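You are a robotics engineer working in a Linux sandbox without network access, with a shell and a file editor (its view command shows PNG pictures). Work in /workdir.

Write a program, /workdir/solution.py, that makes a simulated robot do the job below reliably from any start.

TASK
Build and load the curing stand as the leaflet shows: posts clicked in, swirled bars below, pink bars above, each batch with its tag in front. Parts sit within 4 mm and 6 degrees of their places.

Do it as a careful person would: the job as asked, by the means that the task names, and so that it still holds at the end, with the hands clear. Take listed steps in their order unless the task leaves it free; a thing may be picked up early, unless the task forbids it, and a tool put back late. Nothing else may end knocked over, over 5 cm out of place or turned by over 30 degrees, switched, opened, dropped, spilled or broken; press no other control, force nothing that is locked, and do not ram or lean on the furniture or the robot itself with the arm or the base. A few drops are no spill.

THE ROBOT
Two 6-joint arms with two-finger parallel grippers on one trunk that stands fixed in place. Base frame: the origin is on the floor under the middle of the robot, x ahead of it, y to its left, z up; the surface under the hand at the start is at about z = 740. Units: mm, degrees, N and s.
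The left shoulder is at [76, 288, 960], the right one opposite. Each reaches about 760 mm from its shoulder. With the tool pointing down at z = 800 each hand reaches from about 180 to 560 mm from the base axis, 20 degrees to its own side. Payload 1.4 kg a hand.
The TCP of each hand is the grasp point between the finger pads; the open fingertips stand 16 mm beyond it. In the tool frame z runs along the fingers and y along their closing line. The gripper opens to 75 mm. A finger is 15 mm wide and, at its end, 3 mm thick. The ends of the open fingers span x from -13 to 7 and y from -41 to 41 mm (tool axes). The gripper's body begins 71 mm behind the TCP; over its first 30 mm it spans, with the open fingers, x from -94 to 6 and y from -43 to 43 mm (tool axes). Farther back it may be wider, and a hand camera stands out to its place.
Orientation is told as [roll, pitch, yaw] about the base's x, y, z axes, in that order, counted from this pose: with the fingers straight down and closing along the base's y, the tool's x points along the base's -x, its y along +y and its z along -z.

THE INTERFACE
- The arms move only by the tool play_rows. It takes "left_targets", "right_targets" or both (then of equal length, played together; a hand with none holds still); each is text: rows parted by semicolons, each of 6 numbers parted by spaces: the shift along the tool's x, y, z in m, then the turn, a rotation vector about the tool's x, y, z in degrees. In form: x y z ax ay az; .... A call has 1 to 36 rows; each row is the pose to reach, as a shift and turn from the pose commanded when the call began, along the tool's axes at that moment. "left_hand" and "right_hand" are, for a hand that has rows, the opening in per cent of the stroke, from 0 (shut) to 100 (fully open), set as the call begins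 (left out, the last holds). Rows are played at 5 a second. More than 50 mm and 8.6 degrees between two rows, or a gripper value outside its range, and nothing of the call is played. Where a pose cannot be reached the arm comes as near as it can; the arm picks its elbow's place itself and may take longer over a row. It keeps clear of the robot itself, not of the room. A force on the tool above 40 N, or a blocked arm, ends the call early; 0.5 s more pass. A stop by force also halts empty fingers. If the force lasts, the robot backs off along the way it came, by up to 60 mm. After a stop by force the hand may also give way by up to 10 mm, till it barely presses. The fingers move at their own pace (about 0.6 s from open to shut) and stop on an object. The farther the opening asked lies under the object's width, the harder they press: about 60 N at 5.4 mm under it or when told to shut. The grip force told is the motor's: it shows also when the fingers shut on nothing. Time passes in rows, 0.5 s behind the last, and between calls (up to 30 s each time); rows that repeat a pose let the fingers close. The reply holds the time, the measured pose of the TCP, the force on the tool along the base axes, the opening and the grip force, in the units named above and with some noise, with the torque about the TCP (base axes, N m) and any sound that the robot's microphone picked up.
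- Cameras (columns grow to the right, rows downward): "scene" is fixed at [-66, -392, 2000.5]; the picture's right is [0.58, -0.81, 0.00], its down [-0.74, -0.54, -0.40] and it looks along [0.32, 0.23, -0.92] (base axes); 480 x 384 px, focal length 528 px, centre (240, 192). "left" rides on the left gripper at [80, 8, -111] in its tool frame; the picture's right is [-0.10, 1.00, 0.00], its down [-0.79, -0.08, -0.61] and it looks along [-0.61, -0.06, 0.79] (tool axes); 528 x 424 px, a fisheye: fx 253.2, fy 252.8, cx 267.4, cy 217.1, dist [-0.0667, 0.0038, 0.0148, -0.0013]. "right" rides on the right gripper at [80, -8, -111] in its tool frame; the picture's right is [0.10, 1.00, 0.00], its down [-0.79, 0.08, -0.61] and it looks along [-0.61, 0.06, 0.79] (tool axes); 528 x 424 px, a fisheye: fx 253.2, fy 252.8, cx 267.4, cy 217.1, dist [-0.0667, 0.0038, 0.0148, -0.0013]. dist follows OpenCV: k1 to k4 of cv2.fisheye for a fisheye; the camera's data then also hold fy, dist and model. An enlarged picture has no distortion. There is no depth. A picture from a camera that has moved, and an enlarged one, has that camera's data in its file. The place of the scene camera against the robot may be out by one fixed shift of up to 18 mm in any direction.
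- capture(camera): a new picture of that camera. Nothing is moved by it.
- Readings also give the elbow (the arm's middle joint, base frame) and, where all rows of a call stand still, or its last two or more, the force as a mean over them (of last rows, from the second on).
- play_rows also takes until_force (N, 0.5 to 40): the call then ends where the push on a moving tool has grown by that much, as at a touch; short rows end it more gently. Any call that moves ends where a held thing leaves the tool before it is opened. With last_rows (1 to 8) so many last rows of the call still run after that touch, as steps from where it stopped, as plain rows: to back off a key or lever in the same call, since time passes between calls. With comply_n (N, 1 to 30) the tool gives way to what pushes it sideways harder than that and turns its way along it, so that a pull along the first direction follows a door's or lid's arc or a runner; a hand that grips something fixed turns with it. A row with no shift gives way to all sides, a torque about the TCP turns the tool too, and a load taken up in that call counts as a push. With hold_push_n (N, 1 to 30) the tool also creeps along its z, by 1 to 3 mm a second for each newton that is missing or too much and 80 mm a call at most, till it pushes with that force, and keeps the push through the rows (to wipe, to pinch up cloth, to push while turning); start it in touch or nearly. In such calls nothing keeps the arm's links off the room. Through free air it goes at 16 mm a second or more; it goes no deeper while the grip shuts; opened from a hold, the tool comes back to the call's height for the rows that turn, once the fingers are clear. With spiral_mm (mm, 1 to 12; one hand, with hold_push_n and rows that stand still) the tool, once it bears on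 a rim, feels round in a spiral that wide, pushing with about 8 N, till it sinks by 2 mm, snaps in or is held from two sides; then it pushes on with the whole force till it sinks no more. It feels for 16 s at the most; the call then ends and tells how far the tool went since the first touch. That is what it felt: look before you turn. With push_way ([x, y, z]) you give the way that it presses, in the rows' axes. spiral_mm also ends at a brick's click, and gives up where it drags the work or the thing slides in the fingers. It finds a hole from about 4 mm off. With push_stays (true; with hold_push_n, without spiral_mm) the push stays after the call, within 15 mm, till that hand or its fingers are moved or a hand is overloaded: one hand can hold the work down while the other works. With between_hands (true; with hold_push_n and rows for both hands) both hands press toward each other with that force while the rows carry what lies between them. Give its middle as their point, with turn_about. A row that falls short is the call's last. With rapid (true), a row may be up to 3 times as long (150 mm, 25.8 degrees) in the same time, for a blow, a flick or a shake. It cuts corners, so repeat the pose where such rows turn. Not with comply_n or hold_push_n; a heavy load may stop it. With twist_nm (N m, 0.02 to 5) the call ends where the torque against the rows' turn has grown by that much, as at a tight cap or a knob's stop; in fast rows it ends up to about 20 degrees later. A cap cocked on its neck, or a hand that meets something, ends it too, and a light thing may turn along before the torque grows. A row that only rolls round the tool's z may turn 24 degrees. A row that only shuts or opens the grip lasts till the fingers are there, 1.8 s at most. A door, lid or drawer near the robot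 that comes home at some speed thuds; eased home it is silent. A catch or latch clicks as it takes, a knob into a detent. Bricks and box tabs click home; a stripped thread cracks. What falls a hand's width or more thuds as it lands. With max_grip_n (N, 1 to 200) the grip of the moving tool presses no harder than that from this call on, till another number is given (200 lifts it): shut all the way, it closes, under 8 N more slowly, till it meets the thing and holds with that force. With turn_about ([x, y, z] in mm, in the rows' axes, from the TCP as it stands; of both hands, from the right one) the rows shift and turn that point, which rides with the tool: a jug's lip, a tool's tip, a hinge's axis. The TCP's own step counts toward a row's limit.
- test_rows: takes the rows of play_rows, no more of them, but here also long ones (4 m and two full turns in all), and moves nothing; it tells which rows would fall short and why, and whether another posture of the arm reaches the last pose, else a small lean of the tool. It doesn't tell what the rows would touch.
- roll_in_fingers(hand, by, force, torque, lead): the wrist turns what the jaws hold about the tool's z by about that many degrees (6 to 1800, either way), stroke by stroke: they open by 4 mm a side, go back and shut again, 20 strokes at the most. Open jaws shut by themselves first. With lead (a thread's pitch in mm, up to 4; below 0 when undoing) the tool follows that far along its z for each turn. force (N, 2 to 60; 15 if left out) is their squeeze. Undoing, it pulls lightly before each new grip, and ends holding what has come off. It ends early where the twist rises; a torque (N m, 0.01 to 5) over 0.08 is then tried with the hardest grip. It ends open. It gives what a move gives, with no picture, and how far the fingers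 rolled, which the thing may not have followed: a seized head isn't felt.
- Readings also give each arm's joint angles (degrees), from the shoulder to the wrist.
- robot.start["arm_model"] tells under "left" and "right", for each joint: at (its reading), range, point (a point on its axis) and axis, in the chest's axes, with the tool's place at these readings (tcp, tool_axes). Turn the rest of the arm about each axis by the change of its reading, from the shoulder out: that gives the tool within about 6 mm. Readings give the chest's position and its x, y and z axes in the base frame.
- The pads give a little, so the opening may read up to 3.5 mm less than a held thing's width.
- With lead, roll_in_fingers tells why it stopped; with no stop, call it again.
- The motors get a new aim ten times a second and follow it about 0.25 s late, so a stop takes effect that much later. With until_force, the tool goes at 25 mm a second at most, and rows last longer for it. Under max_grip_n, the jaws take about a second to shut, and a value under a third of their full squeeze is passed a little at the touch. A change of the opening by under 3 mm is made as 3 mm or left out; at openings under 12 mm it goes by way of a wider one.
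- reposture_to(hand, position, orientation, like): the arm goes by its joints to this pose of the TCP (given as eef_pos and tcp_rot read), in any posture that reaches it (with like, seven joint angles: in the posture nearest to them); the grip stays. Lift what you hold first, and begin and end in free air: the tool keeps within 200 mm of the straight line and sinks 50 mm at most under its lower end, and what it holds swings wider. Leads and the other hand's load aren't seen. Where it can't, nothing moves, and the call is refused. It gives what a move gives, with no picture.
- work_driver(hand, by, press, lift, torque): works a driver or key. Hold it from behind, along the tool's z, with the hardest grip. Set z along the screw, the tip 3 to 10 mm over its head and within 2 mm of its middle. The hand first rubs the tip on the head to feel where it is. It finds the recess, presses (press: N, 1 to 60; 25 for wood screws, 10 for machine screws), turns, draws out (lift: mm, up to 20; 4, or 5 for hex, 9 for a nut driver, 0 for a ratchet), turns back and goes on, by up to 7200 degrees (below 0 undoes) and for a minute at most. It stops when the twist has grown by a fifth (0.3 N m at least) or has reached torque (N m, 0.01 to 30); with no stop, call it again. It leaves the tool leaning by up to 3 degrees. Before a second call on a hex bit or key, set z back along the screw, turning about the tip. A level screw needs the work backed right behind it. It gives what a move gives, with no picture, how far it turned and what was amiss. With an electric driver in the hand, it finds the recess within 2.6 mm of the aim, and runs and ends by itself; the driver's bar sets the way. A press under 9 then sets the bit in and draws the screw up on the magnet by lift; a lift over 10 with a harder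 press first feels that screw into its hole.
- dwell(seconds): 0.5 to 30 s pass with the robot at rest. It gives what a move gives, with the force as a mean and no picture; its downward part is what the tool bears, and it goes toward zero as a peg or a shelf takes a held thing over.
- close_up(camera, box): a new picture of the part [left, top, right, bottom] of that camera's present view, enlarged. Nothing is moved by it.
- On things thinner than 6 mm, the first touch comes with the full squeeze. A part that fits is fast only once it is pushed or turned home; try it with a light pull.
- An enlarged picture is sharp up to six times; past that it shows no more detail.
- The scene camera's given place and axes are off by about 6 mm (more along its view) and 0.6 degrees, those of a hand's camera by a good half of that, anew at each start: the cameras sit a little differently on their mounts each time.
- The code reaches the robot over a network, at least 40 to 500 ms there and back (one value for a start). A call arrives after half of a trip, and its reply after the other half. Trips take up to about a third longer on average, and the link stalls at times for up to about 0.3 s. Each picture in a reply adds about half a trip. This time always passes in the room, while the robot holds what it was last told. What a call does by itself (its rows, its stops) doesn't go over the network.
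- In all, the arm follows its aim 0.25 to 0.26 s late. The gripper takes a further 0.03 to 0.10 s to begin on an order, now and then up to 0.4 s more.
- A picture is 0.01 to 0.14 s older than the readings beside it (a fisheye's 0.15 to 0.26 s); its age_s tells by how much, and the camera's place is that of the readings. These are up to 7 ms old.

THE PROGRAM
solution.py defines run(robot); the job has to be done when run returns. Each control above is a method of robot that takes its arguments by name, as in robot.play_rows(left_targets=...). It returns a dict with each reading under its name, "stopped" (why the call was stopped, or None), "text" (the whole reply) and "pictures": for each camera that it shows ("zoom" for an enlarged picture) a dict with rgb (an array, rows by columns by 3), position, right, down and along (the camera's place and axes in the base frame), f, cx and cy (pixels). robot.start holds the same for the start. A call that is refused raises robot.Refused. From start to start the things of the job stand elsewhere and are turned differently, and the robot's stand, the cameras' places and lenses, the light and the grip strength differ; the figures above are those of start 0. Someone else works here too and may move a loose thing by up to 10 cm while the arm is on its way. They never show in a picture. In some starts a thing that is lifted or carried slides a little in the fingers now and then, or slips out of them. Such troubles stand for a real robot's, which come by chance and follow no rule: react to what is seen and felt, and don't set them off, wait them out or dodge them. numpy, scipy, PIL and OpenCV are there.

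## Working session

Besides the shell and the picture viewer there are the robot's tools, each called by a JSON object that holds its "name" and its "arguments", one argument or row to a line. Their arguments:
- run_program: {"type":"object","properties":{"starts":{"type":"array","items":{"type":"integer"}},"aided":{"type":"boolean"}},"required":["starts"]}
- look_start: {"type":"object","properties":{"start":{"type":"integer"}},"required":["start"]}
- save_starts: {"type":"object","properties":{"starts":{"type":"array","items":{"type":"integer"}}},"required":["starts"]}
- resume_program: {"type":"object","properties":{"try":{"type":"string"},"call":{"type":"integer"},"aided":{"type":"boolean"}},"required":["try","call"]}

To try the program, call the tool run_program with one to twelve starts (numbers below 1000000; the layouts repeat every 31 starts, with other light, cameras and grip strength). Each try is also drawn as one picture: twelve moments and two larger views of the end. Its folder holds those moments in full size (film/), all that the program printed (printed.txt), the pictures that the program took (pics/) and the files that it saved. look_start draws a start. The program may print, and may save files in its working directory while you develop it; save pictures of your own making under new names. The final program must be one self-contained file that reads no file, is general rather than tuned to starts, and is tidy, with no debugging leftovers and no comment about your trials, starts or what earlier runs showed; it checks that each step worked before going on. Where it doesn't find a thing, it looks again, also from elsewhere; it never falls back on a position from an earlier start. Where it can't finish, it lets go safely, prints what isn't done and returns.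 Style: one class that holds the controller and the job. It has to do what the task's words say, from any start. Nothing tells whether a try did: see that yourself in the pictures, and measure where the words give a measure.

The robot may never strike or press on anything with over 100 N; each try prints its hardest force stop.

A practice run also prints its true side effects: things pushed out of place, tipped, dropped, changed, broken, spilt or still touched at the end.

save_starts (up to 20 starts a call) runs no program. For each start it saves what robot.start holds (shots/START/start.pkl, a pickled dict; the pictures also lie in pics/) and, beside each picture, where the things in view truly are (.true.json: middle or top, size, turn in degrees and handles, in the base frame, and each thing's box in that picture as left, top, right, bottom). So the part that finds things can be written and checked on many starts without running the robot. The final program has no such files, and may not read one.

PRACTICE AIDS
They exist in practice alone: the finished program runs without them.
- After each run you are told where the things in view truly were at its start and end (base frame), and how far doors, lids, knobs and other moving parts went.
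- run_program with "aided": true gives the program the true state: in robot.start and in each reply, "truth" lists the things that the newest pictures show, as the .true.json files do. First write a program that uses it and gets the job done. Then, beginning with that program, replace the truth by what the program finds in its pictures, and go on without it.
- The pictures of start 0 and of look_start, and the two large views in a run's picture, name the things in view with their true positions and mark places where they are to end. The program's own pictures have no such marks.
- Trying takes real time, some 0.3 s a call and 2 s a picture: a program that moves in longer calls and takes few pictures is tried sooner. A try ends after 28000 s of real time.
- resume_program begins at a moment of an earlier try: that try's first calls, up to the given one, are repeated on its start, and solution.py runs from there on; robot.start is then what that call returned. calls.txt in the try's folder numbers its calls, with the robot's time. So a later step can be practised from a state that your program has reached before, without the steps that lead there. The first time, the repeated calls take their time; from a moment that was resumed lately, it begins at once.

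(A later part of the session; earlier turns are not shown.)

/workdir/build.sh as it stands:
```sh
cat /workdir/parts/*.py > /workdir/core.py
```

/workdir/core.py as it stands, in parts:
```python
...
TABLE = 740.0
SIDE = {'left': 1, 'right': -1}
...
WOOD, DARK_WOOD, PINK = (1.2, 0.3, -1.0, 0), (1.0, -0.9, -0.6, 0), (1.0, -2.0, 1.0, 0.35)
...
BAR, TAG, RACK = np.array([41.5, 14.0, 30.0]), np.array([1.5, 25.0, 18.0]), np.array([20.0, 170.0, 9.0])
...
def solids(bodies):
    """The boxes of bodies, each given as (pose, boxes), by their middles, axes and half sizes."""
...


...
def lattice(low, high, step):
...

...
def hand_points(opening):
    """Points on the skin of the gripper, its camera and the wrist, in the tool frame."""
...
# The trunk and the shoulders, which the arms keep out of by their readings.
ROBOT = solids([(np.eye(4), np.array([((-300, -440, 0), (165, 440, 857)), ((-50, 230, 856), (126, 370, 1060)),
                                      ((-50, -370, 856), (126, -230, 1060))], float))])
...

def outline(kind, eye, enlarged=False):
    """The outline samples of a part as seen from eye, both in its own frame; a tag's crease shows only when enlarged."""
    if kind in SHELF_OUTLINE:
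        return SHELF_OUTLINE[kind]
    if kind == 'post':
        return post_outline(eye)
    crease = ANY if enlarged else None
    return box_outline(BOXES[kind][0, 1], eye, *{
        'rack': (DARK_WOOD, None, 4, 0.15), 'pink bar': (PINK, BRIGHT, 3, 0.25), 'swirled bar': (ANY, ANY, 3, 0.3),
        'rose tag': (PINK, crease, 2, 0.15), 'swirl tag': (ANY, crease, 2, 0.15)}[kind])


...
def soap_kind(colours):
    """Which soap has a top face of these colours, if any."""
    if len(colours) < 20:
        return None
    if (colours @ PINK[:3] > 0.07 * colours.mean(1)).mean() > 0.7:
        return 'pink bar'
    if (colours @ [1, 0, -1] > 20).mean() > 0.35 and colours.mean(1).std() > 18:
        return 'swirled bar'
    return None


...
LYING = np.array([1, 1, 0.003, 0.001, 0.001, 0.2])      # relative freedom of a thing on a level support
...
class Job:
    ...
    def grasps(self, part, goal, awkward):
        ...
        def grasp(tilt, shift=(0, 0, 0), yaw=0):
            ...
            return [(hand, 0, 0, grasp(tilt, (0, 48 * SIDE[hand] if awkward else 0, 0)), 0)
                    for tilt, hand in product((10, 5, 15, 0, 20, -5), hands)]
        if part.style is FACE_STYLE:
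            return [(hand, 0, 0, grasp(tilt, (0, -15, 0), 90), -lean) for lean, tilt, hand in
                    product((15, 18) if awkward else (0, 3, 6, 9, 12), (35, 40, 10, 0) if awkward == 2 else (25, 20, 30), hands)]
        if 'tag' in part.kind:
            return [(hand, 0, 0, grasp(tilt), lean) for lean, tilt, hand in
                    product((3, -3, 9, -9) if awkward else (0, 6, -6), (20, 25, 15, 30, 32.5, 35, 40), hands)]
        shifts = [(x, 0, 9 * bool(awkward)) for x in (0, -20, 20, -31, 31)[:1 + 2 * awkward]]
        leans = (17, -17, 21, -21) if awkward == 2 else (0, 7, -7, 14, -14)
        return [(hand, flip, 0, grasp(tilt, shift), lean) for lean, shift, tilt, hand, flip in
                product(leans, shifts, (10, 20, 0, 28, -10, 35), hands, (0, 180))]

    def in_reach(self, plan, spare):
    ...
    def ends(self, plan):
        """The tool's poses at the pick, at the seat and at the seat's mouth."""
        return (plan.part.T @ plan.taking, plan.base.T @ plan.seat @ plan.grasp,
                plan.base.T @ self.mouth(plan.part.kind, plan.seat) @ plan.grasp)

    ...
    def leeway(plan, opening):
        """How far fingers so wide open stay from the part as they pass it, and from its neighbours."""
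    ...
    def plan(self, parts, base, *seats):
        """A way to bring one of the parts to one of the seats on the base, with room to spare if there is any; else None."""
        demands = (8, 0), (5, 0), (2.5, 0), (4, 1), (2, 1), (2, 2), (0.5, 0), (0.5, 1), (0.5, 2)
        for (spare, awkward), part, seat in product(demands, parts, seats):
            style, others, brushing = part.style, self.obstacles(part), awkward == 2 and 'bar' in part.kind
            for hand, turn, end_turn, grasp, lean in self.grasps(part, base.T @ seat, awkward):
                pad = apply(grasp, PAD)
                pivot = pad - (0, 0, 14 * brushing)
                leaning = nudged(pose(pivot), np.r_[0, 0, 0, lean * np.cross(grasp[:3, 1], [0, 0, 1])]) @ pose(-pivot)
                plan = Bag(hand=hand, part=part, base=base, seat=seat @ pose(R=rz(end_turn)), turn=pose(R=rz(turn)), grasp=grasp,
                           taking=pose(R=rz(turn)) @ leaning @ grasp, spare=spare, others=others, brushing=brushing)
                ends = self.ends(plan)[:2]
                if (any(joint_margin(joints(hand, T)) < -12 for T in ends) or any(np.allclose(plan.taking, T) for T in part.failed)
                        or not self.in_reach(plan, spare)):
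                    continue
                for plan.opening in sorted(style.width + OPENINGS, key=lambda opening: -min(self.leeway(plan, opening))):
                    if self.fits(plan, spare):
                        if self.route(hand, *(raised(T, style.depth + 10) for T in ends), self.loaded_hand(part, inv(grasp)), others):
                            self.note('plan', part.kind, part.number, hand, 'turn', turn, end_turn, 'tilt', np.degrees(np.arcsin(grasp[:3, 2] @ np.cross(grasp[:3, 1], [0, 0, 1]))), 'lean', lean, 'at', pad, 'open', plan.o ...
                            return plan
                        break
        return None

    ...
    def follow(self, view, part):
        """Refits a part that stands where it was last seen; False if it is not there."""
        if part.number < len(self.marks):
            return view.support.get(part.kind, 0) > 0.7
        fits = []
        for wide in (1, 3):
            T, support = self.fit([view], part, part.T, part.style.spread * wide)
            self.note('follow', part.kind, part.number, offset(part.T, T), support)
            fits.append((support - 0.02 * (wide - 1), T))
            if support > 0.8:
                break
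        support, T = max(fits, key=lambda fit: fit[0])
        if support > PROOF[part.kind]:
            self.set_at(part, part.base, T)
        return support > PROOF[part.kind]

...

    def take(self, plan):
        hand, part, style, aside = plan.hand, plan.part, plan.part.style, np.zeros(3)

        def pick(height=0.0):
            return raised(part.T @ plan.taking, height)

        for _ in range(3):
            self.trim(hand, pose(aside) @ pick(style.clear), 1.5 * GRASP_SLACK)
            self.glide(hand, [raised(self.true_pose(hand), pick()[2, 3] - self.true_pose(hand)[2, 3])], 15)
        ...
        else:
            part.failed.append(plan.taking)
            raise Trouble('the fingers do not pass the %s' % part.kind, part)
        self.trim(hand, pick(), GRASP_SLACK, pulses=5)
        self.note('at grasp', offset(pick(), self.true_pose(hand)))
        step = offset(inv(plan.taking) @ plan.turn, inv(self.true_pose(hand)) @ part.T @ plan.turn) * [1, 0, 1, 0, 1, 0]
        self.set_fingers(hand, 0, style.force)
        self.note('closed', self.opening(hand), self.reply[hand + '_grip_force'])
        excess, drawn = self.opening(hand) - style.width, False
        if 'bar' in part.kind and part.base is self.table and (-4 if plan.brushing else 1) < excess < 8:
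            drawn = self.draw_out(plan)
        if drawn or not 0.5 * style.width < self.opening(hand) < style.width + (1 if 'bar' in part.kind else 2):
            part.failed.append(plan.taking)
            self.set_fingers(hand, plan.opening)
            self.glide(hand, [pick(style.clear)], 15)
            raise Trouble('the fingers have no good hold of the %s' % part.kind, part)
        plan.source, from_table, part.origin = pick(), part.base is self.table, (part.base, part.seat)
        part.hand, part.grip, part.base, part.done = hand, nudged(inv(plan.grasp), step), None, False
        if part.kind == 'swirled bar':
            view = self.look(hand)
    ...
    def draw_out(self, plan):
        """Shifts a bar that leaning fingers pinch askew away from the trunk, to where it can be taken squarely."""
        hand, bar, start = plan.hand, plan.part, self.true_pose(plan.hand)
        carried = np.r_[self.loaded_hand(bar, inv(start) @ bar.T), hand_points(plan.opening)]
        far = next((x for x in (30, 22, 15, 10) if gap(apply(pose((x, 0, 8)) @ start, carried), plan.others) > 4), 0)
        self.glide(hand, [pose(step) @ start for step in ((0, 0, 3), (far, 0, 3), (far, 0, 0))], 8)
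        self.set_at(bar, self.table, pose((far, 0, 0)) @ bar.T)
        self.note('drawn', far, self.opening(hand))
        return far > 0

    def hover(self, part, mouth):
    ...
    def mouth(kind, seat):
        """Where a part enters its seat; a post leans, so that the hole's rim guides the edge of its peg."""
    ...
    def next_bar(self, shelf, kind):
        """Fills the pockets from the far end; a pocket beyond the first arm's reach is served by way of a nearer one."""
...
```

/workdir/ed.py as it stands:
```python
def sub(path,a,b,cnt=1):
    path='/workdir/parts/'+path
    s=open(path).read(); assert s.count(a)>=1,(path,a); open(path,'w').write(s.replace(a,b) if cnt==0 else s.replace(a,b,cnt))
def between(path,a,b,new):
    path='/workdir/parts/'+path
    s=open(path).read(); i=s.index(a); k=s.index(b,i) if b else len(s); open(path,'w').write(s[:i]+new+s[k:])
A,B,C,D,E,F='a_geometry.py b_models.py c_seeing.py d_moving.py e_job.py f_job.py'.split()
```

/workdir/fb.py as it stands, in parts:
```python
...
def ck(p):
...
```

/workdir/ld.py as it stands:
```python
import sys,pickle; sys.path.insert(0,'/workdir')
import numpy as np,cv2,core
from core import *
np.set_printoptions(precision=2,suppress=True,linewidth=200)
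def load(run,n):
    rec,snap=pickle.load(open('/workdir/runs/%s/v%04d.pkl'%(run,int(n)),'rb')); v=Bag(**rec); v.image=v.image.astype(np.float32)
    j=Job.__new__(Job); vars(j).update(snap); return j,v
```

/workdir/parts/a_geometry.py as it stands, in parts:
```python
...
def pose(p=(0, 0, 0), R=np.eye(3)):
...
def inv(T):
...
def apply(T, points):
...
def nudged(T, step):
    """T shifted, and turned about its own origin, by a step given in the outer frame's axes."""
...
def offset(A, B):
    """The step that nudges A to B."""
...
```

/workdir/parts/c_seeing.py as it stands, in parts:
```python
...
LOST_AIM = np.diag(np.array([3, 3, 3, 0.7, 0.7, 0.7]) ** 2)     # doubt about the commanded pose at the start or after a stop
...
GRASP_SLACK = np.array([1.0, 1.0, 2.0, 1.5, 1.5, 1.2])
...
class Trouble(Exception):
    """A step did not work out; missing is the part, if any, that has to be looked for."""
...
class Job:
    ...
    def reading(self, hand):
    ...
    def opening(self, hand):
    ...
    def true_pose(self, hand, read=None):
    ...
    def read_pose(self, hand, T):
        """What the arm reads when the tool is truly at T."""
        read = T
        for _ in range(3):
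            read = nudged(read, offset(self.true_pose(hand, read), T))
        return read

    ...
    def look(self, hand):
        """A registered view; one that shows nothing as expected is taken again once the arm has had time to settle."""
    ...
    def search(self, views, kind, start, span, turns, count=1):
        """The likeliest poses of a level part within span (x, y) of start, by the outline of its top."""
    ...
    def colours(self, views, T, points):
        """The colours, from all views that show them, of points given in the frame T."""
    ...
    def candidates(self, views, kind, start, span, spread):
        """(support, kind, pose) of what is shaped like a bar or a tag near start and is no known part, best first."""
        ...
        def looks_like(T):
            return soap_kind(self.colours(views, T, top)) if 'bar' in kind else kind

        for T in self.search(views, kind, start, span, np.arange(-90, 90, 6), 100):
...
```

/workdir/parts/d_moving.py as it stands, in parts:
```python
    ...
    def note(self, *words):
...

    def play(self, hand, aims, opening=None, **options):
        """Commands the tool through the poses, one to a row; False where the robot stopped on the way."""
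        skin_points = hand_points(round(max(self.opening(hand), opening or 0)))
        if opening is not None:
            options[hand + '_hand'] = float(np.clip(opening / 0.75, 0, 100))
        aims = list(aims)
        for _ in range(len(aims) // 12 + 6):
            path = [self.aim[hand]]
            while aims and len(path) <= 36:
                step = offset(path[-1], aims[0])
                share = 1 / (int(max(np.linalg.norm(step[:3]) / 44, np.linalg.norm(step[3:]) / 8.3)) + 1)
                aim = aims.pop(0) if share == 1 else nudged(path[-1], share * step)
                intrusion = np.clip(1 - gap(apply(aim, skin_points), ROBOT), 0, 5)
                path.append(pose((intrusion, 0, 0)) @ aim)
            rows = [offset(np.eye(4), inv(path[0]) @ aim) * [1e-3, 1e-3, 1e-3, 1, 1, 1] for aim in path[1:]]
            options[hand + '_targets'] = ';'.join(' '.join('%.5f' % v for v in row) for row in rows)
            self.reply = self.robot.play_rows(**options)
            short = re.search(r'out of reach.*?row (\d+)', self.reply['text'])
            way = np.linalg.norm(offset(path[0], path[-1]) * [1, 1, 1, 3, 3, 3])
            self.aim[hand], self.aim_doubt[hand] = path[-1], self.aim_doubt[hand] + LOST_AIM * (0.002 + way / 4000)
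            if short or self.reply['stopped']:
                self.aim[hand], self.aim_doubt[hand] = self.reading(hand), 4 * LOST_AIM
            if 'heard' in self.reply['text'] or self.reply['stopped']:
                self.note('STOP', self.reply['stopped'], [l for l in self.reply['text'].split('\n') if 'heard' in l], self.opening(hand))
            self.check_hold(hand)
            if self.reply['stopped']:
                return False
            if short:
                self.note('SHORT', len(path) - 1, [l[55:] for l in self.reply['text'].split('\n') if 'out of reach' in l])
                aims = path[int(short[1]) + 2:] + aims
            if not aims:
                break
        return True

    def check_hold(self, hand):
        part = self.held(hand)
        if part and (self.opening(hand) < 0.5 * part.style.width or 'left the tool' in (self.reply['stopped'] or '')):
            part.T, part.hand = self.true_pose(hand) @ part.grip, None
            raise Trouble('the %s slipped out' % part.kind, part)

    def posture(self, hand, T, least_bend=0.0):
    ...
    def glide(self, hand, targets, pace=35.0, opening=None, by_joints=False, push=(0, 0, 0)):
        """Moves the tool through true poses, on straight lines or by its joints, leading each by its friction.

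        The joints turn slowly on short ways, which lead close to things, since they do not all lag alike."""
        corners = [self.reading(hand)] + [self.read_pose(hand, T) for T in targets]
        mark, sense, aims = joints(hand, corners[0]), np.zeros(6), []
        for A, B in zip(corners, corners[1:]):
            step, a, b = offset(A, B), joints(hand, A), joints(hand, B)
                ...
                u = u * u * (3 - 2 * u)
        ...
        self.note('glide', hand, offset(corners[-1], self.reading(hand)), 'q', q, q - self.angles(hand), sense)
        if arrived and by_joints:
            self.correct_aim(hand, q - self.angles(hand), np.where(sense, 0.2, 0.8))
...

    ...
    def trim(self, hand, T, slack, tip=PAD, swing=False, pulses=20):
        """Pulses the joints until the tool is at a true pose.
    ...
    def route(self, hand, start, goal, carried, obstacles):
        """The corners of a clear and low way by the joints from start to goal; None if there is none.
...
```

```bash
cd /workdir && cat > t48b.py <<'EOF'
from ld import *
run='045_start48'
for kind,hand,vs in (('swirled bar','left',(8,10,12)),('pink bar','right',(21,23,25))):
    views=[load(run,k)[1] for k in vs]; j=load(run,vs[-1])[0]
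    if hand=='right': Ts=[p.T for p in load(run,33)[0].parts if p.kind==kind and p.T is not None]
    else: Ts=[p.T for p in j.parts if p.kind==kind and p.T is not None]
    print(kind,len(Ts),[p.kind for p in j.parts if p.T is not None])
    for p in j.parts:
        if p.kind==kind: p.T=None
    top=lattice((-35, -9, 30), (35, 9, 30), 6)
    for T in Ts:
        row=[]
        for v in views:
            c=j.colours([v],T,top)
            row.append('%3d pk%.2f br%.2f sd%2.0f %s'%(len(c),(c@PINK[:3]>0.07*c.mean(1)).mean(),(c@[1,0,-1]>20).mean(),c.mean(1).std(),c.mean(0).round()) if len(c) else '-')
        print(T[:2,3],' | '.join(row),soap_kind(j.colours(views,T,top)))
    start = pose((410, j.bottom.T[1, 3] + 250 * SIDE[hand], TABLE + BAR[2]))
    print([(round(s,2),k[:2],T[:2,3].round()) for s,k,T in j.candidates(views,kind,start,(270,150),2.5*LYING*[1,1,1,1,1,5])])
EOF
python3 t48b.py
```

```text
swirled bar 6 ['bottom shelf', 'green shelf', 'rack', 'post', 'post', 'post', 'post', 'swirled bar', 'swirled bar', 'swirled bar', 'swirled bar', 'swirled bar', 'swirled bar']
[324.83 281.32]  52 pk0.17 br0.73 sd61 [172. 159. 136.] |  52 pk0.19 br0.71 sd52 [146. 134. 115.] | - swirled bar
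[184.85 283.05]  32 pk0.00 br1.00 sd19 [161. 137.  94.] |  52 pk0.00 br0.96 sd24 [152. 135. 102.] | - swirled bar
[267.28 271.01]  52 pk0.10 br0.73 sd50 [169. 156. 136.] |  52 pk0.23 br0.65 sd56 [152. 140. 123.] | - swirled bar
[548.38 278.93]  52 pk0.06 br0.67 sd51 [146. 135. 116.] |  52 pk0.19 br0.63 sd58 [165. 154. 132.] |  52 pk0.00 br0.00 sd 3 [104. 107. 115.] swirled bar
[384.66 284.57]  52 pk0.02 br1.00 sd32 [214. 193. 150.] |  52 pk0.02 br0.90 sd30 [165. 148. 117.] |   9 pk0.00 br0.00 sd 1 [117. 121. 130.] swirled bar
[458.33 279.53]  52 pk0.27 br0.87 sd51 [149. 134. 114.] |  52 pk0.29 br0.81 sd49 [138. 123. 106.] |  52 pk0.00 br0.00 sd 1 [114. 118. 127.] swirled bar
[(np.float64(0.87), 'sw', array([267., 271.])), (np.float64(0.87), 'sw', array([184., 283.])), (np.float64(0.87), 'sw', array([267., 271.])), (np.float64(0.87), 'sw', array([324., 281.])), (np.float64(0.86), 'sw', array([184., 283.])), (np.float64(0.79), 'sw', array([384., 285.])), (np.float64(0.79), 'sw', array([384., 285.]))]
pink bar 4 ['bottom shelf', 'green shelf', 'rack', 'post', 'post', 'post', 'post', 'swirled bar', 'swirled bar', 'swirled bar', 'swirled bar', 'swirled bar', 'swirled bar', 'pink bar']
[ 323.94 -246.7 ]  52 pk0.90 br0.37 sd 3 [170. 152. 152.] |  52 pk0.90 br0.62 sd 5 [170. 148. 147.] |  52 pk0.02 br0.00 sd 6 [177. 185. 187.] None
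[ 260.16 -249.23]  52 pk1.00 br0.90 sd 3 [170. 145. 145.] |  52 pk0.90 br0.44 sd 3 [170. 151. 150.] |  52 pk0.12 br0.00 sd 4 [177. 175. 176.] None
[ 380.67 -248.52]  52 pk0.71 br0.27 sd 3 [171. 154. 153.] |  52 pk1.00 br0.96 sd 6 [169. 138. 137.] |  52 pk0.00 br0.00 sd 3 [177. 189. 192.] None
[ 170.92 -267.36]  18 pk1.00 br1.00 sd 6 [157. 117. 115.] |  52 pk1.00 br1.00 sd 5 [162. 120. 117.] |  52 pk1.00 br1.00 sd 3 [177. 138. 137.] pink bar
[(np.float64(0.93), 'pi', array([ 171., -267.])), (np.float64(0.93), 'pi', array([ 171., -267.])), (np.float64(0.93), 'pi', array([ 171., -267.])), (np.float64(0.93), 'pi', array([ 171., -267.])), (np.float64(0.93), 'pi', array([ 171., -267.]))]
```

```bash
cd /workdir && cat > e20.py <<'EOF'
from ed import *
sub(C,"""            return soap_kind(self.colours(views, T, top)) if 'bar' in kind else kind
""","""            \"\"\"Each view has a vote, since glare may bleach a bar's top in one of them.\"\"\"
            votes = [soap_kind(self.colours([view], T, top)) for view in views] if 'bar' in kind else [kind]
            return max(filter(None, votes), key=votes.count, default=None)
""")
sub(B,"colours.mean(1)).mean() > 0.7:","colours.mean(1)).mean() > 0.6:")

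# ---- short rows
between(D,"    def play(self","    def check_hold",'''    def play(self, hand, aims, opening=None, **options):
        """Commands the tool through the poses, one to a row; False where the robot stopped on the way.

        Poses that would graze the trunk are shifted ahead, the farther the more often the robot has balked at them."""
        skin_points = hand_points(round(max(self.opening(hand), opening or 0)))
        if opening is not None:
            options[hand + '_hand'] = float(np.clip(opening / 0.75, 0, 100))
        aims, berth = list(aims), 1.0
        for _ in range(len(aims) // 12 + 6):
            path = [self.aim[hand]]
            while aims and len(path) <= 36:
                step = offset(path[-1], aims[0])
                share = 1 / (int(max(np.linalg.norm(step[:3]) / 38, np.linalg.norm(step[3:]) / 8.3)) + 1)
                aim = aims.pop(0) if share == 1 else nudged(path[-1], share * step)
                path.append(pose((intrusion(apply(aim, skin_points), berth), 0, 0)) @ aim)
            rows = [offset(np.eye(4), inv(path[0]) @ aim) * [1e-3, 1e-3, 1e-3, 1, 1, 1] for aim in path[1:]]
            options[hand + '_targets'] = ';'.join(' '.join('%.5f' % v for v in row) for row in rows)
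            self.reply = self.robot.play_rows(**options)
            short = re.search(r'out of reach.*?row (\\d+)', self.reply['text'])
            way = np.linalg.norm(offset(path[0], path[-1]) * [1, 1, 1, 3, 3, 3])
            self.aim[hand], self.aim_doubt[hand] = path[-1], self.aim_doubt[hand] + LOST_AIM * (0.002 + way / 4000)
            if short or self.reply['stopped']:
                self.aim[hand], self.aim_doubt[hand] = self.reading(hand), 4 * LOST_AIM
            if 'heard' in self.reply['text'] or self.reply['stopped']:
                self.note('STOP', self.reply['stopped'], [l for l in self.reply['text'].split('\\n') if 'heard' in l], self.opening(hand))
            self.check_hold(hand)
            if self.reply['stopped']:
                return False
            if short:
                self.note('SHORT', len(path) - 1, [l[55:] for l in self.reply['text'].split('\\n') if 'out of reach' in l])
                self.renew_aim(hand)
                aims, berth = path[int(short[1]) + 2:] + aims, min(berth + 1.5, 4)
            if not aims:
                break
        return True

    def renew_aim(self, hand):
        """Commands the pose that the arm has, so that the commanded pose is known again after a row has fallen short."""
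        with suppress(self.robot.Refused):
            r = self.robot.reposture_to(hand=hand, position=self.reply[hand + '_eef_pos'], orientation=self.reply[hand + '_tcp_rot'],
                                    like=self.reply[hand + '_joint angles'])
            self.note('renew', np.subtract(r[hand + '_eef_pos'], self.reply[hand + '_eef_pos']), r['stopped'])
            self.aim_doubt[hand] = LOST_AIM / 4

''')
sub(D,"if arrived and by_joints:","if arrived and by_joints and 'out of reach' not in self.reply['text']:")
sub(B,"""def outline(kind, eye""",'''def intrusion(points, berth):
    """How far ahead points at the trunk's front have to go to keep a berth from it."""
    x, y, z = points.T
    near = (x > TRUNK_FRONT - 7) & (np.abs(y) < 445) & (z < 866)
    return TRUNK_FRONT + berth - x[near].min(initial=TRUNK_FRONT + berth)


def outline(kind, eye''')
sub(B,"ROBOT = solids([(np.eye(4), np.array([((-300, -440, 0), (165, 440, 857))","TRUNK_FRONT = 165.0\nROBOT = solids([(np.eye(4), np.array([((-300, -440, 0), (TRUNK_FRONT, 440, 857))")

# ---- drawing out
sub(F,"""        shifts = [(x, 0, 9 * bool(awkward)) for x in (0, -20, 20, -31, 31)[:1 + 2 * awkward]]
        leans = (17, -17, 21, -21) if awkward == 2 else (0, 7, -7, 14, -14)
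        return [(hand, flip, 0, grasp(tilt, shift), lean) for lean, shift, tilt, hand, flip in
                product(leans, shifts, (10, 20, 0, 28, -10, 35), hands, (0, 180))]
""","""        shifts, tilts = [(x, 0, 9 * bool(awkward)) for x in (0, -20, 20, -31, 31)[:1 + 2 * awkward]], (10, 20, 0, 28, -10, 35)
        if awkward == 2:
            return [(hand, flip, 0, grasp(tilt, shift), lean) for hand, lean, shift, tilt, flip in
                    product(sorted(SIDE, key=lambda hand: -SIDE[hand] * part.T[1, 3]), (17, -17, 21, -21), shifts, tilts, (0, 180))]
        return [(hand, flip, 0, grasp(tilt, shift), lean) for lean, shift, tilt, hand, flip in
                product((0, 7, -7, 14, -14), shifts, tilts, hands, (0, 180))]
""")
sub(F,'''        """The tool's poses at the pick, at the seat and at the seat's mouth."""
        return (''','''        """The tool's poses at the pick, at the seat and at the seat's mouth; a brushing grasp only draws its bar out."""
        if plan.brushing:
            return (plan.part.T @ plan.taking,) * 3
        return (''')
sub(F,"awkward == 2 and 'bar' in part.kind","awkward == 2 and 'bar' in part.kind and part.base is self.table")
sub(F,"""                        if self.route(hand, *(raised""","""                        if brushing or self.route(hand, *(raised""")
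sub(F,"""        excess, drawn = self.opening(hand) - style.width, False
        if 'bar' in part.kind and part.base is self.table and (-4 if plan.brushing else 1) < excess < 8:
            drawn = self.draw_out(plan)
        if drawn or not""","""        excess = self.opening(hand) - style.width
        if 'bar' in part.kind and part.base is self.table and (-4 if plan.brushing else 1) < excess < 8:
            self.draw_out(plan)
        if plan.brushing or not""")
sub(F,"""        self.note('drawn', far, self.opening(hand))
        return far > 0
""","""        self.note('drawn', far, self.opening(hand))
""")

# ---- a second look before a narrow descent
sub(F,"""        fits = []
        for wide in (1, 3):""","""        fits, view.tool = [], self.true_pose(view.hand)
        for wide in (1, 3):""")
sub(F,"""        for _ in range(3):
            self.trim(hand, pose(aside) @ pick(style.clear), 1.5 * GRASP_SLACK)
""","""        for _ in range(3):
            self.poise(plan, pose(aside + (0, 0, style.clear)))
""")
sub(F,"""    def take(self, plan):""",'''    def poise(self, plan, shift):
        """Brings the fingers over the part; where they have little leeway, a look shows whether they have come there."""
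        hand, part = plan.hand, plan.part
        for _ in range(3):
            before = self.reading(hand)
            self.trim(hand, shift @ part.T @ plan.taking, 1.5 * GRASP_SLACK)
            if min(self.leeway(plan, plan.opening)) > 7.5 or np.linalg.norm(offset(before, self.reading(hand))[:2]) < 0.5:
                return
            if not self.follow(self.look(hand), part):
                raise Trouble('the %s is not where it was' % part.kind, part)
            self.note('poise', offset(shift @ part.T @ plan.taking, self.true_pose(hand)))

    def take(self, plan):''')
EOF
python3 e20.py && sh build.sh && python3 t48.py 045_start48 045_start47 045_start41 045_start42 045_start43 045_start44 045_start45 045_start46 | sed 's/.*|//' && cat > t79b.py <<'EOF'
from fb import *
for p,kind in (('045_start79/ck0718_pink_bar','pink bar'),('045_start79/ck0240_swirled_bar','swirled bar'),('045_start42/ck0161_swirled_bar','swirled bar')):
    j=ck(p); j.note=lambda *w: print(*[np.round(x,1) if not isinstance(x,str) else x for x in w]); t=time.time()
    j.next_bar(j.green if kind=='pink bar' else j.bottom,kind); print(time.time()-t)
EOF
python3 t79b.py
```

```text
 pi 6 0.93 0.92 0.87 0.85 0.84 0.84 [] 3s
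 pi 6 0.94 0.91 0.89 0.88 0.83 0.82 [] 3s
 pi 6 1.00 0.97 0.96 0.96 0.96 0.89 [] 3s
 pi 6 0.98 0.96 0.92 0.89 0.89 0.89 [] 4s
 pi 6 0.97 0.95 0.92 0.92 0.91 0.89 [] 3s
 pi 5 0.92 0.92 0.90 0.90 0.85 [] 3s
 pi 6 0.98 0.87 0.81 0.81 0.76 0.76 [] 4s
 pi 6 1.00 1.00 0.98 0.90 0.90 0.88 [] 3s
plan pink bar 14 right turn 0 0 tilt 0.0 lean 21 at [31.  0. 22.] open 41 spare 0.5 [ 3.7 20. ] J3 139.7
3.1090545654296875
plan swirled bar 8 left turn 180 0 tilt 20.0 lean 17 at [ 0.  0. 22.] open 44 spare 2 [ 5.3 20. ] J3 142.0
1.9774513244628906
plan swirled bar 7 left turn 180 0 tilt 10.0 lean 21 at [-20.   0.  22.] open 44 spare 2 [ 4.8 20. ] J3 142.3
2.124337673187256
```

```bash
cd /workdir && cat > e21.py <<'EOF'
from ed import *
sub(F,"""        if 'bar' in part.kind and part.base is self.table and (-4 if plan.brushing else 1) < excess < 8:
            self.draw_out(plan)
        if plan.brushing or not 0.5 * style.width < self.opening(hand) < style.width + (1 if 'bar' in part.kind else 2):
""","""        if plan.brushing or not -0.5 * style.width < excess < (1 if 'bar' in part.kind else 2):
            if 'bar' in part.kind and part.base is self.table and -4 < excess < 8:
                self.draw_out(plan)
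""")
EOF
python3 e21.py && sh build.sh && for f in $(grep -l "slipped out\|left the tool" runs/*/log.txt); do echo "$f: $(grep -h -E 'TROUBLE the .* slipped' $f | cut -c1-60 | tr '\n' ';') => $(tail -1 $(dirname $f)/printed.txt | cut -c1-70)"; done; cat mkres.sh; cat whole.py
```

```text
runs/026_start2/log.txt:  => 
runs/030_start5/log.txt: 483 1107 TROUBLE the post slipped out; => core.Trouble: the post slipped out
runs/031_start34/log.txt: 193 319 TROUBLE the swirled bar slipped out; =>  row 6 (right hand): the force on the tool passed its limit at 42 N (t
runs/036_start66/log.txt: 116 219 TROUBLE the swirled bar slipped out; => The stand is built and loaded.
runs/039_start101/log.txt: 519 902 TROUBLE the pink bar slipped out; => The stand is built and loaded.
runs/039_start99/log.txt: 62 163 TROUBLE the swirled bar slipped out; => The stand is built and loaded.
runs/042_start16/log.txt: 536 1036 TROUBLE the pink bar slipped out; => Stopped because no arm reaches. Not in place: pink bar (1), rose tag (
runs/042_start18/log.txt: 196 400 TROUBLE the swirl tag slipped out; => Stopped because the swirl tag was not found again. Not in place: swirl
runs/044_start43/log.txt: 144 290 TROUBLE the swirled bar slipped out; => TypeError: can't multiply sequence by non-int of type 'numpy.bool'
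runs/044_start45/log.txt: 41 106 TROUBLE the swirled bar slipped out; => Stopped because a swirled bar was not found. Not in place: swirled bar
#!/bin/sh
# mkres.sh CKPATH 'python statement using j' : writes a resume wrapper as solution.py
cat > solution.py <<EOF
import sys; sys.path.insert(0,'/workdir')
from dev import *
def run(robot):
    j=Dev.restore(robot,'/workdir/runs/$1.pkl')
    def go():
        $2
    guarded(j,go)
EOF
import sys; sys.path.insert(0,'/workdir')
from dev import *
def run(robot):
    j=Dev(robot); guarded(j,j.work)
```

```bash
cd /workdir && cat > solution.py <<'EOF'
import re
import numpy as np
def run(robot):
    f=open('log.txt','w')
    def show(n,r):
        print(n,[l for l in r['text'].split('\n') if not re.match(r'(right|chest|t:|left_wrist|left_elbow|left_grip)',l)],file=f,flush=True); return r
    show('start',robot.start) if 'text' in robot.start else None
    show('t0',robot.test_rows(left_targets='0 0 0 0 0 0'))
    for d in (5,10,15,20,30,-10): show('t z%d'%d,robot.test_rows(left_targets='%f 0 %f 0 0 0'%(-d*0.00088,d*0.00047)))
    r=show('still',robot.play_rows(left_targets='0 0 0 0 0 0'))
    r=show('open',robot.play_rows(left_targets='0 0 0 0 0 0;0 0 0 0 0 0',left_hand=49.3))
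    show('t0',robot.test_rows(left_targets='0 0 0 0 0 0'))
    r=show('rep',robot.reposture_to(hand='left',position=r['left_eef_pos'],orientation=r['left_tcp_rot'],like=r['left_joint angles']))
    r=show('up',robot.play_rows(left_targets=';'.join('%f 0 %f 0 0 0'%(-d*0.00038,-d*0.000925) for d in (10,20,30,40,50,50))))
EOF
```

```text
(no output)
```

{"name": "resume_program", "arguments": {
  "try": "045_start50",
  "call": 108
}}

```text
start 50: the program ran to its end; ended at 244 s after 12 calls; force stops 0; side effects: none; picture: runs/048_start50/film.png
truly, at the start (base frame, mm): bottom slatted shelf middle [465.0, -56.0, 748.0], turned -87.0 degrees; green-ended shelf middle [287.0, -65.0, 748.0], turned -90.0 degrees; swirled soap bar middle [249.0, 203.0, 770.0], turned -75.0 degrees; swirled soap bar middle [314.0, 196.0, 770.0], turned -75.0 degrees; swirled soap bar middle [391.0, 192.0, 770.0], turned -85.0 degrees; swirled soap bar middle [452.0, 177.0, 770.0], turned -94.0 degrees; swirled soap bar middle [500.0, 191.0, 770.0], turned -90.0 degrees; swirled soap bar middle [602.0, 206.0, 770.0], turned -68.0 degrees; batch tag middle [586.0, 66.0, 764.0], turned -90.0 degrees; rose clay soap bar middle [324.0, -418.0, 770.0], turned -89.0 degrees; rose clay soap bar middle [319.0, -313.0, 770.0], turned -92.0 degrees; rose clay soap bar middle [379.0, -302.0, 770.0], turned -77.0 degrees; rose clay soap bar middle [448.0, -329.0, 770.0], turned -86.0 degrees; rose clay soap bar middle [508.0, -334.0, 770.0], turned -80.0 degrees; rose clay soap bar middle [575.0, -347.0, 770.0], turned -106.0 degrees; batch tag middle [585.0, -204.0, 764.0], turned -90.0 degrees
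truly, at the end (base frame, mm): bottom slatted shelf middle [465.0, -56.0, 748.0], turned -87.0 degrees; green-ended shelf middle [287.0, -65.0, 748.0], turned -90.0 degrees; swirled soap bar middle [477.0, -177.0, 778.0], turned -178.0 degrees; swirled soap bar middle [475.0, -129.0, 778.0], turned -178.0 degrees; swirled soap bar middle [474.0, -79.0, 778.0], turned 2.0 degrees; swirled soap bar middle [452.0, 177.0, 770.0], turned -94.0 degrees; swirled soap bar middle [500.0, 191.0, 770.0], turned -90.0 degrees; swirled soap bar middle [602.0, 206.0, 770.0], turned -68.0 degrees; batch tag middle [586.0, 66.0, 764.0], turned -90.0 degrees; rose clay soap bar middle [324.0, -418.0, 770.0], turned -89.0 degrees; rose clay soap bar middle [319.0, -313.0, 770.0], turned -92.0 degrees; rose clay soap bar middle [379.0, -302.0, 770.0], turned -77.0 degrees; rose clay soap bar middle [448.0, -329.0, 770.0], turned -86.0 degrees; rose clay soap bar middle [508.0, -334.0, 770.0], turned -80.0 degrees; rose clay soap bar middle [575.0, -347.0, 770.0], turned -106.0 degrees; batch tag middle [585.0, -204.0, 764.0], turned -90.0 degrees
```

```bash
cd /workdir && cat runs/048_*/log.txt
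```

```text
start ['taken']
t0 ['every row is in reach']
t z5 ['every row is in reach']
t z10 ['every row is in reach']
t z15 ['every row is in reach']
t z20 ['every row is in reach']
t z30 ['every row is in reach']
t z-10 ['every row is in reach']
still ['left_eef_pos: [476.9, -76.4, 795.3]', 'left_tcp_rot: [3.3, -35.0, 0.6]', 'left_mean force: [7.91, -10.53, -2.75]', 'left_opening: 27.8', 'left_joint angles: [47.2, 62.1, 0.0, 55.2, 40.0, 117.6, 43.3]', "left joints allow a turn about the tool's z of: [160.0, -70.0]"]
open ['left_eef_pos: [475.8, -77.4, 794.6]', 'left_tcp_rot: [3.5, -34.9, 0.3]', 'left_mean force: [0.31, -1.02, 0.16]', 'left_opening: 36.8', 'left_joint angles: [47.4, 62.2, 0.0, 55.1, 40.2, 117.6, 43.2]', "left hand out of reach, approached as far as the arm can: row 1 (row 1: the arm can't take that pose from this posture; short by 0.0 mm and 3.0 degrees)", "left joints allow a turn about the tool's z of: [160.0, -70.0]"]
t0 ['every row is in reach']
rep ['left_eef_pos: [475.7, -77.6, 794.6]', 'left_tcp_rot: [3.5, -34.9, 0.3]', 'left_opening: 36.8', 'left_joint angles: [47.4, 62.2, 0.0, 55.1, 40.2, 117.6, 43.2]']
up ['left_eef_pos: [463.1, -75.3, 821.7]', 'left_tcp_rot: [5.1, -33.4, -0.8]', 'left_opening: 36.8', 'left_joint angles: [48.2, 59.6, 0.0, 53.2, 47.0, 117.6, 43.9]', "left joints allow a turn about the tool's z of: [170.0, -70.0]"]
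```

```bash
cd /workdir && for s in 50 42 43; do grep -B2 " result " runs/045_start$s/log.txt | grep glide | cut -c1-175; echo; done
```

```text
47 118 glide right [-0.68 -0.96 -2.76 -0.05 0.28 -0.04] q [17.2 30.4 98.7 28.2 -4.2 -16.3] [0.08 -0.31 -0.14 0.18 -0.06 -0.06] [0.00 -1.00 -1.00 1.00 0.00 0.00]
76 172 glide right [-0.50 -0.61 -1.88 -0.03 0.21 0.05] q [24.7 28.0 103.9 18.0 -9.4 -22.0] [0.06 -0.22 -0.06 0.06 -0.09 -0.02] [0.00 -1.00 -1.00 1.00 0.00 0.00]
110 241 glide left [8.9 -6.6 18.1 -0.02 -0.02 0.00] q [-47.4 59.8 50.1 47.7 27.7 43.2] [-0.21 -4.3 12.4 -8.0 0.09 0.25] [0.00 -1.00 -1.00 1.00 0.00 0.00]
145 303 glide left [0.81 -0.59 -0.55 -0.17 -0.20 0.01] q [-42.1 54.2 58.8 48.3 20.9 40.1] [-0.01 0.03 -0.23 0.46 -0.01 0.04] [0.00 -1.00 -1.00 1.00 0.00 0.00]
174 356 glide left [0.85 0.47 -2.25 -0.18 -0.10 0.13] q [-36.4 50.4 64.3 50.6 13.6 35.7] [-0.10 -0.09 -0.44 0.71 0.08 0.02] [0.00 -1.00 -1.00 1.00 0.00 0.00]
206 413 glide left [0.65 0.57 -2.23 0.08 0.09 0.05] q [-33.7 37.7 89.7 30.1 18.0 31.3] [-0.13 -0.27 0.01 0.18 0.05 0.07] [0.00 -1.00 -1.00 1.00 0.00 0.00]
256 487 glide left [1.13 0.26 -1.50 -0.25 -0.12 0.02] q [-51.9 43.3 86.7 26.0 29.2 47.1] [-0.16 -0.12 -0.21 0.60 0.05 0.02] [0.00 -1.00 -1.00 1.00 0.00 0.00]
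286 552 glide right [0.11 -2.14 -6.0 -0.43 0.23 -0.06] q [59.8 52.2 66.8 35.8 13.8 27.0] [0.16 -0.40 -0.59 0.49 0.02 -0.00] [0.00 -1.00 -1.00 1.00 0.00 0.00]
519 977 glide right [1.10 -0.67 2.03 0.11 -0.13 -0.08] q [30.4 48.6 55.2 64.7 -3.5 -29.4] [0.21 0.05 0.40 -0.31 -0.12 -0.07] [0.00 -1.00 -1.00 1.00 0.00 0.00]
540 1024 glide right [0.09 -0.87 -0.68 -0.20 0.17 0.13] q [46.7 46.0 49.1 55.4 -21.5 -40.7] [0.05 -0.08 0.10 -0.21 -0.05 -0.11] [0.00 1.00 -1.00 1.00 0.00 0.00]
570 1082 glide right [-2.25 -0.57 -1.32 -0.22 0.37 0.15] q [40.9 41.7 56.9 55.7 -15.9 -37.3] [-0.12 0.05 -0.31 -0.27 -0.15 0.01] [0.00 1.00 -1.00 1.00 0.00 0.00]
597 1135 glide right [0.34 0.67 1.01 0.03 -0.25 0.10] q [34.5 41.2 56.2 61.9 -9.1 -32.5] [-0.02 0.04 0.06 0.11 0.04 -0.11] [0.00 1.00 -1.00 1.00 0.00 0.00]
620 1187 glide right [-1.12 -0.05 0.86 0.13 -0.16 0.02] q [27.4 46.1 45.6 76.5 -2.49 -26.5] [-0.06 0.68 -0.94 0.45 0.01 0.06] [0.00 1.00 -1.00 1.00 0.00 0.00]
644 1235 glide right [-1.34 0.27 1.24 -0.07 -0.16 0.08] q [21.8 41.9 55.1 72.4 -1.28 -21.1] [-0.10 0.34 -0.33 0.09 0.12 0.07] [0.00 1.00 -1.00 1.00 0.00 0.00]
663 1278 glide right [-0.16 -0.49 -1.61 -0.07 0.24 -0.14] q [17.5 24.7 82.9 49.9 -4.2 -16.0] [0.09 -0.23 0.01 0.00 -0.05 0.07] [0.00 -1.00 -1.00 1.00 0.00 0.00]
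697 1344 glide left [1.90 0.49 0.55 -0.10 -0.11 0.15] q [-49.0 43.2 60.5 58.9 22.3 46.2] [-0.25 -0.06 0.12 0.05 -0.04 0.04] [0.00 -1.00 -1.00 1.00 0.00 0.00]

54 139 glide left [-1.15 1.56 -2.28 0.42 0.46 -0.00] q [-50.1 57.6 49.3 55.1 15.3 46.4] [-0.06 -0.28 0.16 -0.44 0.06 0.04] [0.00 -1.00 -1.00 1.00 0.00 0.00]
81 189 glide left [-1.51 1.70 -2.49 0.48 0.57 -0.08] q [-44.2 55.0 54.4 58.6 7.6 42.2] [-0.05 -0.56 0.47 -0.66 0.07 0.04] [0.00 -1.00 -1.00 1.00 0.00 0.00]
104 234 glide left [-1.22 2.55 -2.32 0.40 0.58 0.09] q [-39.8 45.6 71.4 50.8 6.0 37.2] [-0.14 -0.17 -0.17 -0.36 0.06 0.09] [0.00 -1.00 -1.00 1.00 0.00 0.00]
134 287 glide left [-1.38 1.94 -0.57 0.31 0.59 0.07] q [-34.9 38.9 83.5 44.8 5.6 32.5] [-0.19 -0.21 0.16 -0.68 0.11 0.09] [0.00 -1.00 -1.00 1.00 0.00 0.00]
160 336 glide left [-0.83 0.80 0.01 0.31 0.50 -0.03] q [-29.5 33.5 92.8 40.6 5.0 27.0] [-0.06 -0.32 0.55 -0.82 -0.00 -0.01] [0.00 -1.00 -1.00 1.00 0.00 0.00]
334 625 glide right [0.08 -1.79 -5.2 -0.49 0.28 -0.06] q [57.9 62.3 44.3 52.3 -30.6 -50.6] [0.04 -0.49 -0.16 0.01 -0.07 -0.09] [0.00 -1.00 -1.00 1.00 0.00 0.00]
386 708 glide left [-0.04 2.33 -2.65 0.44 0.40 0.04] q [-48.3 25.5 113.4 18.8 18.6 43.6] [-0.27 -0.38 0.06 -0.23 -0.00 0.15] [0.00 -1.00 -1.00 1.00 0.00 0.00]
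412 765 glide right [0.76 0.14 -0.76 0.09 0.19 0.04] q [-8.5 4.0 144.5 8.4 3.5 7.8] [0.00 -0.37 0.20 0.03 -0.05 0.01] [0.00 -1.00 -1.00 1.00 0.00 0.00]
617 1151 glide left [0.23 0.72 1.05 0.00 0.10 -0.00] q [-29.1 47.6 58.7 74.8 -2.83 27.2] [-0.14 -0.09 0.43 -0.41 0.07 0.05] [0.00 -1.00 -1.00 1.00 0.00 0.00]
645 1205 glide left [-2.66 0.73 -2.31 0.19 0.39 -0.02] q [-24.5 15.8 95.0 47.3 8.0 21.4] [0.08 0.16 -0.60 -0.02 0.00 -0.05] [0.00 -1.00 -1.00 1.00 0.00 0.00]
678 1274 glide right [6.6 -1.41 17.6 0.02 -0.11 -0.20] q [52.1 54.5 36.3 68.4 -25.7 -45.5] [0.66 -7.4 18.6 -10.9 -0.06 -0.40] [0.00 1.00 -1.00 1.00 0.00 0.00]
702 1329 glide right [1.14 0.53 -0.50 0.21 -0.22 -0.01] q [46.9 45.8 51.0 65.5 -18.7 -42.0] [-0.01 0.02 -0.13 0.33 -0.01 0.01] [0.00 1.00 -1.00 1.00 0.00 0.00]
727 1383 glide right [0.12 -0.20 -2.12 -0.08 0.07 0.07] q [40.6 41.9 56.4 67.5 -11.9 -37.0] [-0.01 -0.19 -0.21 0.24 0.04 -0.12] [0.00 1.00 -1.00 1.00 0.00 0.00]
753 1437 glide right [-0.04 -0.86 0.26 -0.09 0.17 -0.11] q [33.7 44.5 51.0 79.2 -3.6 -31.8] [0.05 0.02 0.10 -0.27 -0.04 0.00] [0.00 1.00 -1.00 1.00 0.00 0.00]
802 1560 glide right [-0.54 -0.22 -0.47 -0.19 0.26 0.07] q [28.4 34.7 68.2 69.7 -3.4 -26.7] [-0.02 -0.18 0.25 -0.29 0.06 -0.03] [0.00 -1.00 -1.00 1.00 0.00 0.00]
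871 1662 glide right [0.31 -2.09 -1.54 -0.27 0.27 -0.10] q [49.2 32.4 77.1 57.4 -15.2 -46.1] [0.20 -0.10 -0.13 -0.20 -0.11 -0.08] [0.00 -1.00 -1.00 1.00 0.00 0.00]

51 124 glide right [-0.08 -0.36 -1.45 0.05 0.30 -0.00] q [16.0 31.4 95.6 46.9 -2.92 -18.2] [0.11 -0.31 0.15 -0.04 -0.12 -0.10] [0.00 -1.00 -1.00 1.00 0.00 0.00]
85 183 glide right [-0.80 -0.99 -0.14 -0.05 0.24 -0.03] q [24.3 28.0 102.9 33.5 -8.9 -26.0] [0.07 0.09 -0.12 -0.15 -0.09 -0.08] [0.00 -1.00 -1.00 1.00 0.00 0.00]
128 259 glide left [-1.04 1.20 -0.57 0.16 0.08 -0.14] q [-48.4 59.3 45.8 59.2 11.9 48.5] [0.02 0.30 -0.63 0.17 -0.01 0.08] [0.00 -1.00 -1.00 1.00 0.00 0.00]
154 308 glide left [-1.26 1.89 -3.0 0.18 0.29 0.03] q [-42.4 56.1 52.1 62.0 3.3 43.3] [-0.12 0.29 -1.23 0.62 0.01 -0.03] [0.00 -1.00 -1.00 1.00 0.00 0.00]
185 363 glide left [-1.11 0.87 -1.62 0.19 0.10 0.03] q [-37.7 47.7 68.2 54.8 2.04 38.5] [0.07 0.12 -0.55 0.29 -0.06 -0.05] [0.00 -1.00 -1.00 1.00 0.00 0.00]
215 424 glide left [0.45 0.56 -2.37 0.07 -0.01 -0.04] q [-41.8 21.7 114.6 13.1 20.1 37.4] [-0.11 -0.24 -0.28 0.57 0.13 0.22] [0.00 -1.00 -1.00 1.00 0.00 0.00]
247 473 glide left [1.71 0.14 -1.30 0.08 0.10 0.04] q [-54.0 41.6 83.9 37.9 15.3 53.4] [-0.19 -0.44 0.43 -0.10 0.06 0.10] [0.00 -1.00 -1.00 1.00 0.00 0.00]
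272 530 glide right [1.35 0.42 -1.53 -0.05 0.17 0.08] q [57.2 56.3 59.7 45.2 12.1 26.6] [0.07 -0.55 0.77 -0.34 -0.07 -0.11] [0.00 -1.00 -1.00 1.00 0.00 0.00]
461 900 glide right [0.50 -0.99 1.34 0.02 -0.03 -0.10] q [29.4 49.0 54.6 78.7 -0.86 -32.3] [0.15 0.15 0.18 -0.20 -0.06 -0.04] [0.00 -1.00 -1.00 1.00 0.00 0.00]
494 962 glide right [-1.50 -0.59 -3.5 -0.50 0.30 0.23] q [46.6 44.3 53.4 64.5 -19.8 -46.1] [-0.14 -0.11 -0.58 0.20 0.10 -0.17] [0.00 1.00 -1.00 1.00 0.00 0.00]
534 1032 glide right [-0.37 -0.45 0.42 0.02 -0.13 0.10] q [40.3 42.0 55.3 69.4 -12.7 -41.3] [-0.02 0.36 -0.47 0.32 0.13 -0.08] [0.00 1.00 -1.00 1.00 0.00 0.00]
560 1085 glide right [-1.12 0.04 -3.0 -0.26 0.28 0.16] q [33.3 42.7 53.6 77.0 -5.3 -35.3] [-0.18 -0.07 -0.62 0.32 0.13 -0.04] [0.00 1.00 -1.00 1.00 0.00 0.00]
584 1135 glide right [-1.47 -0.08 0.68 -0.07 0.28 0.28] q [28.0 34.9 66.5 71.2 -5.1 -30.5] [-0.10 0.00 0.07 -0.38 -0.01 -0.12] [0.00 -1.00 -1.00 1.00 0.00 0.00]
608 1184 glide right [-1.96 -1.24 0.74 -0.17 0.29 0.07] q [22.1 30.4 73.9 69.0 -3.5 -24.6] [-0.02 0.20 -0.19 -0.32 0.06 -0.10] [0.00 -1.00 -1.00 1.00 0.00 0.00]
634 1233 glide right [-1.72 0.12 1.16 -0.19 0.09 0.18] q [15.4 26.6 79.6 67.2 -2.04 -17.9] [-0.18 0.21 -0.16 -0.31 0.16 0.00] [0.00 -1.00 -1.00 1.00 0.00 0.00]
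664 1289 glide left [0.33 0.42 -3.1 0.27 0.20 0.01] q [-53.4 37.1 68.9 57.4 14.8 52.1] [-0.13 -0.31 -0.17 0.23 0.09 0.19] [0.00 -1.00 -1.00 1.00 0.00 0.00]
```

```bash
cd /workdir && cp whole.py solution.py && python3 dryck.py 045_start79 045_start42 && python3 -c "
import core,ast,sys
" && python3 -m pyflakes core.py 2>/dev/null | head
```

```text
start79 17 (7s) .....swl t20 l17 o44 s2 5/20 J142 | Sl t20 l-6 o60 s8 4/3 J66 | .....grr t5 l0 o26 s2 5/4 J106 | .....pir t10 l21 o41 s2 3/20 J144 | .
start42 11 (8s) .....swl t0 l-17 o38 s2 3/20 J141 | Sl t20 l-6 o60 s8 4/3 J80 | ..por t22 l0 o36 s8 6/5 J51 | pol t22 l0 o32 s8 5/7 J56 | .grl t-5 l0 o26 s4 5/5 J119 | .....pir t10 l14 o44 s2 5/20 J142 | .
```

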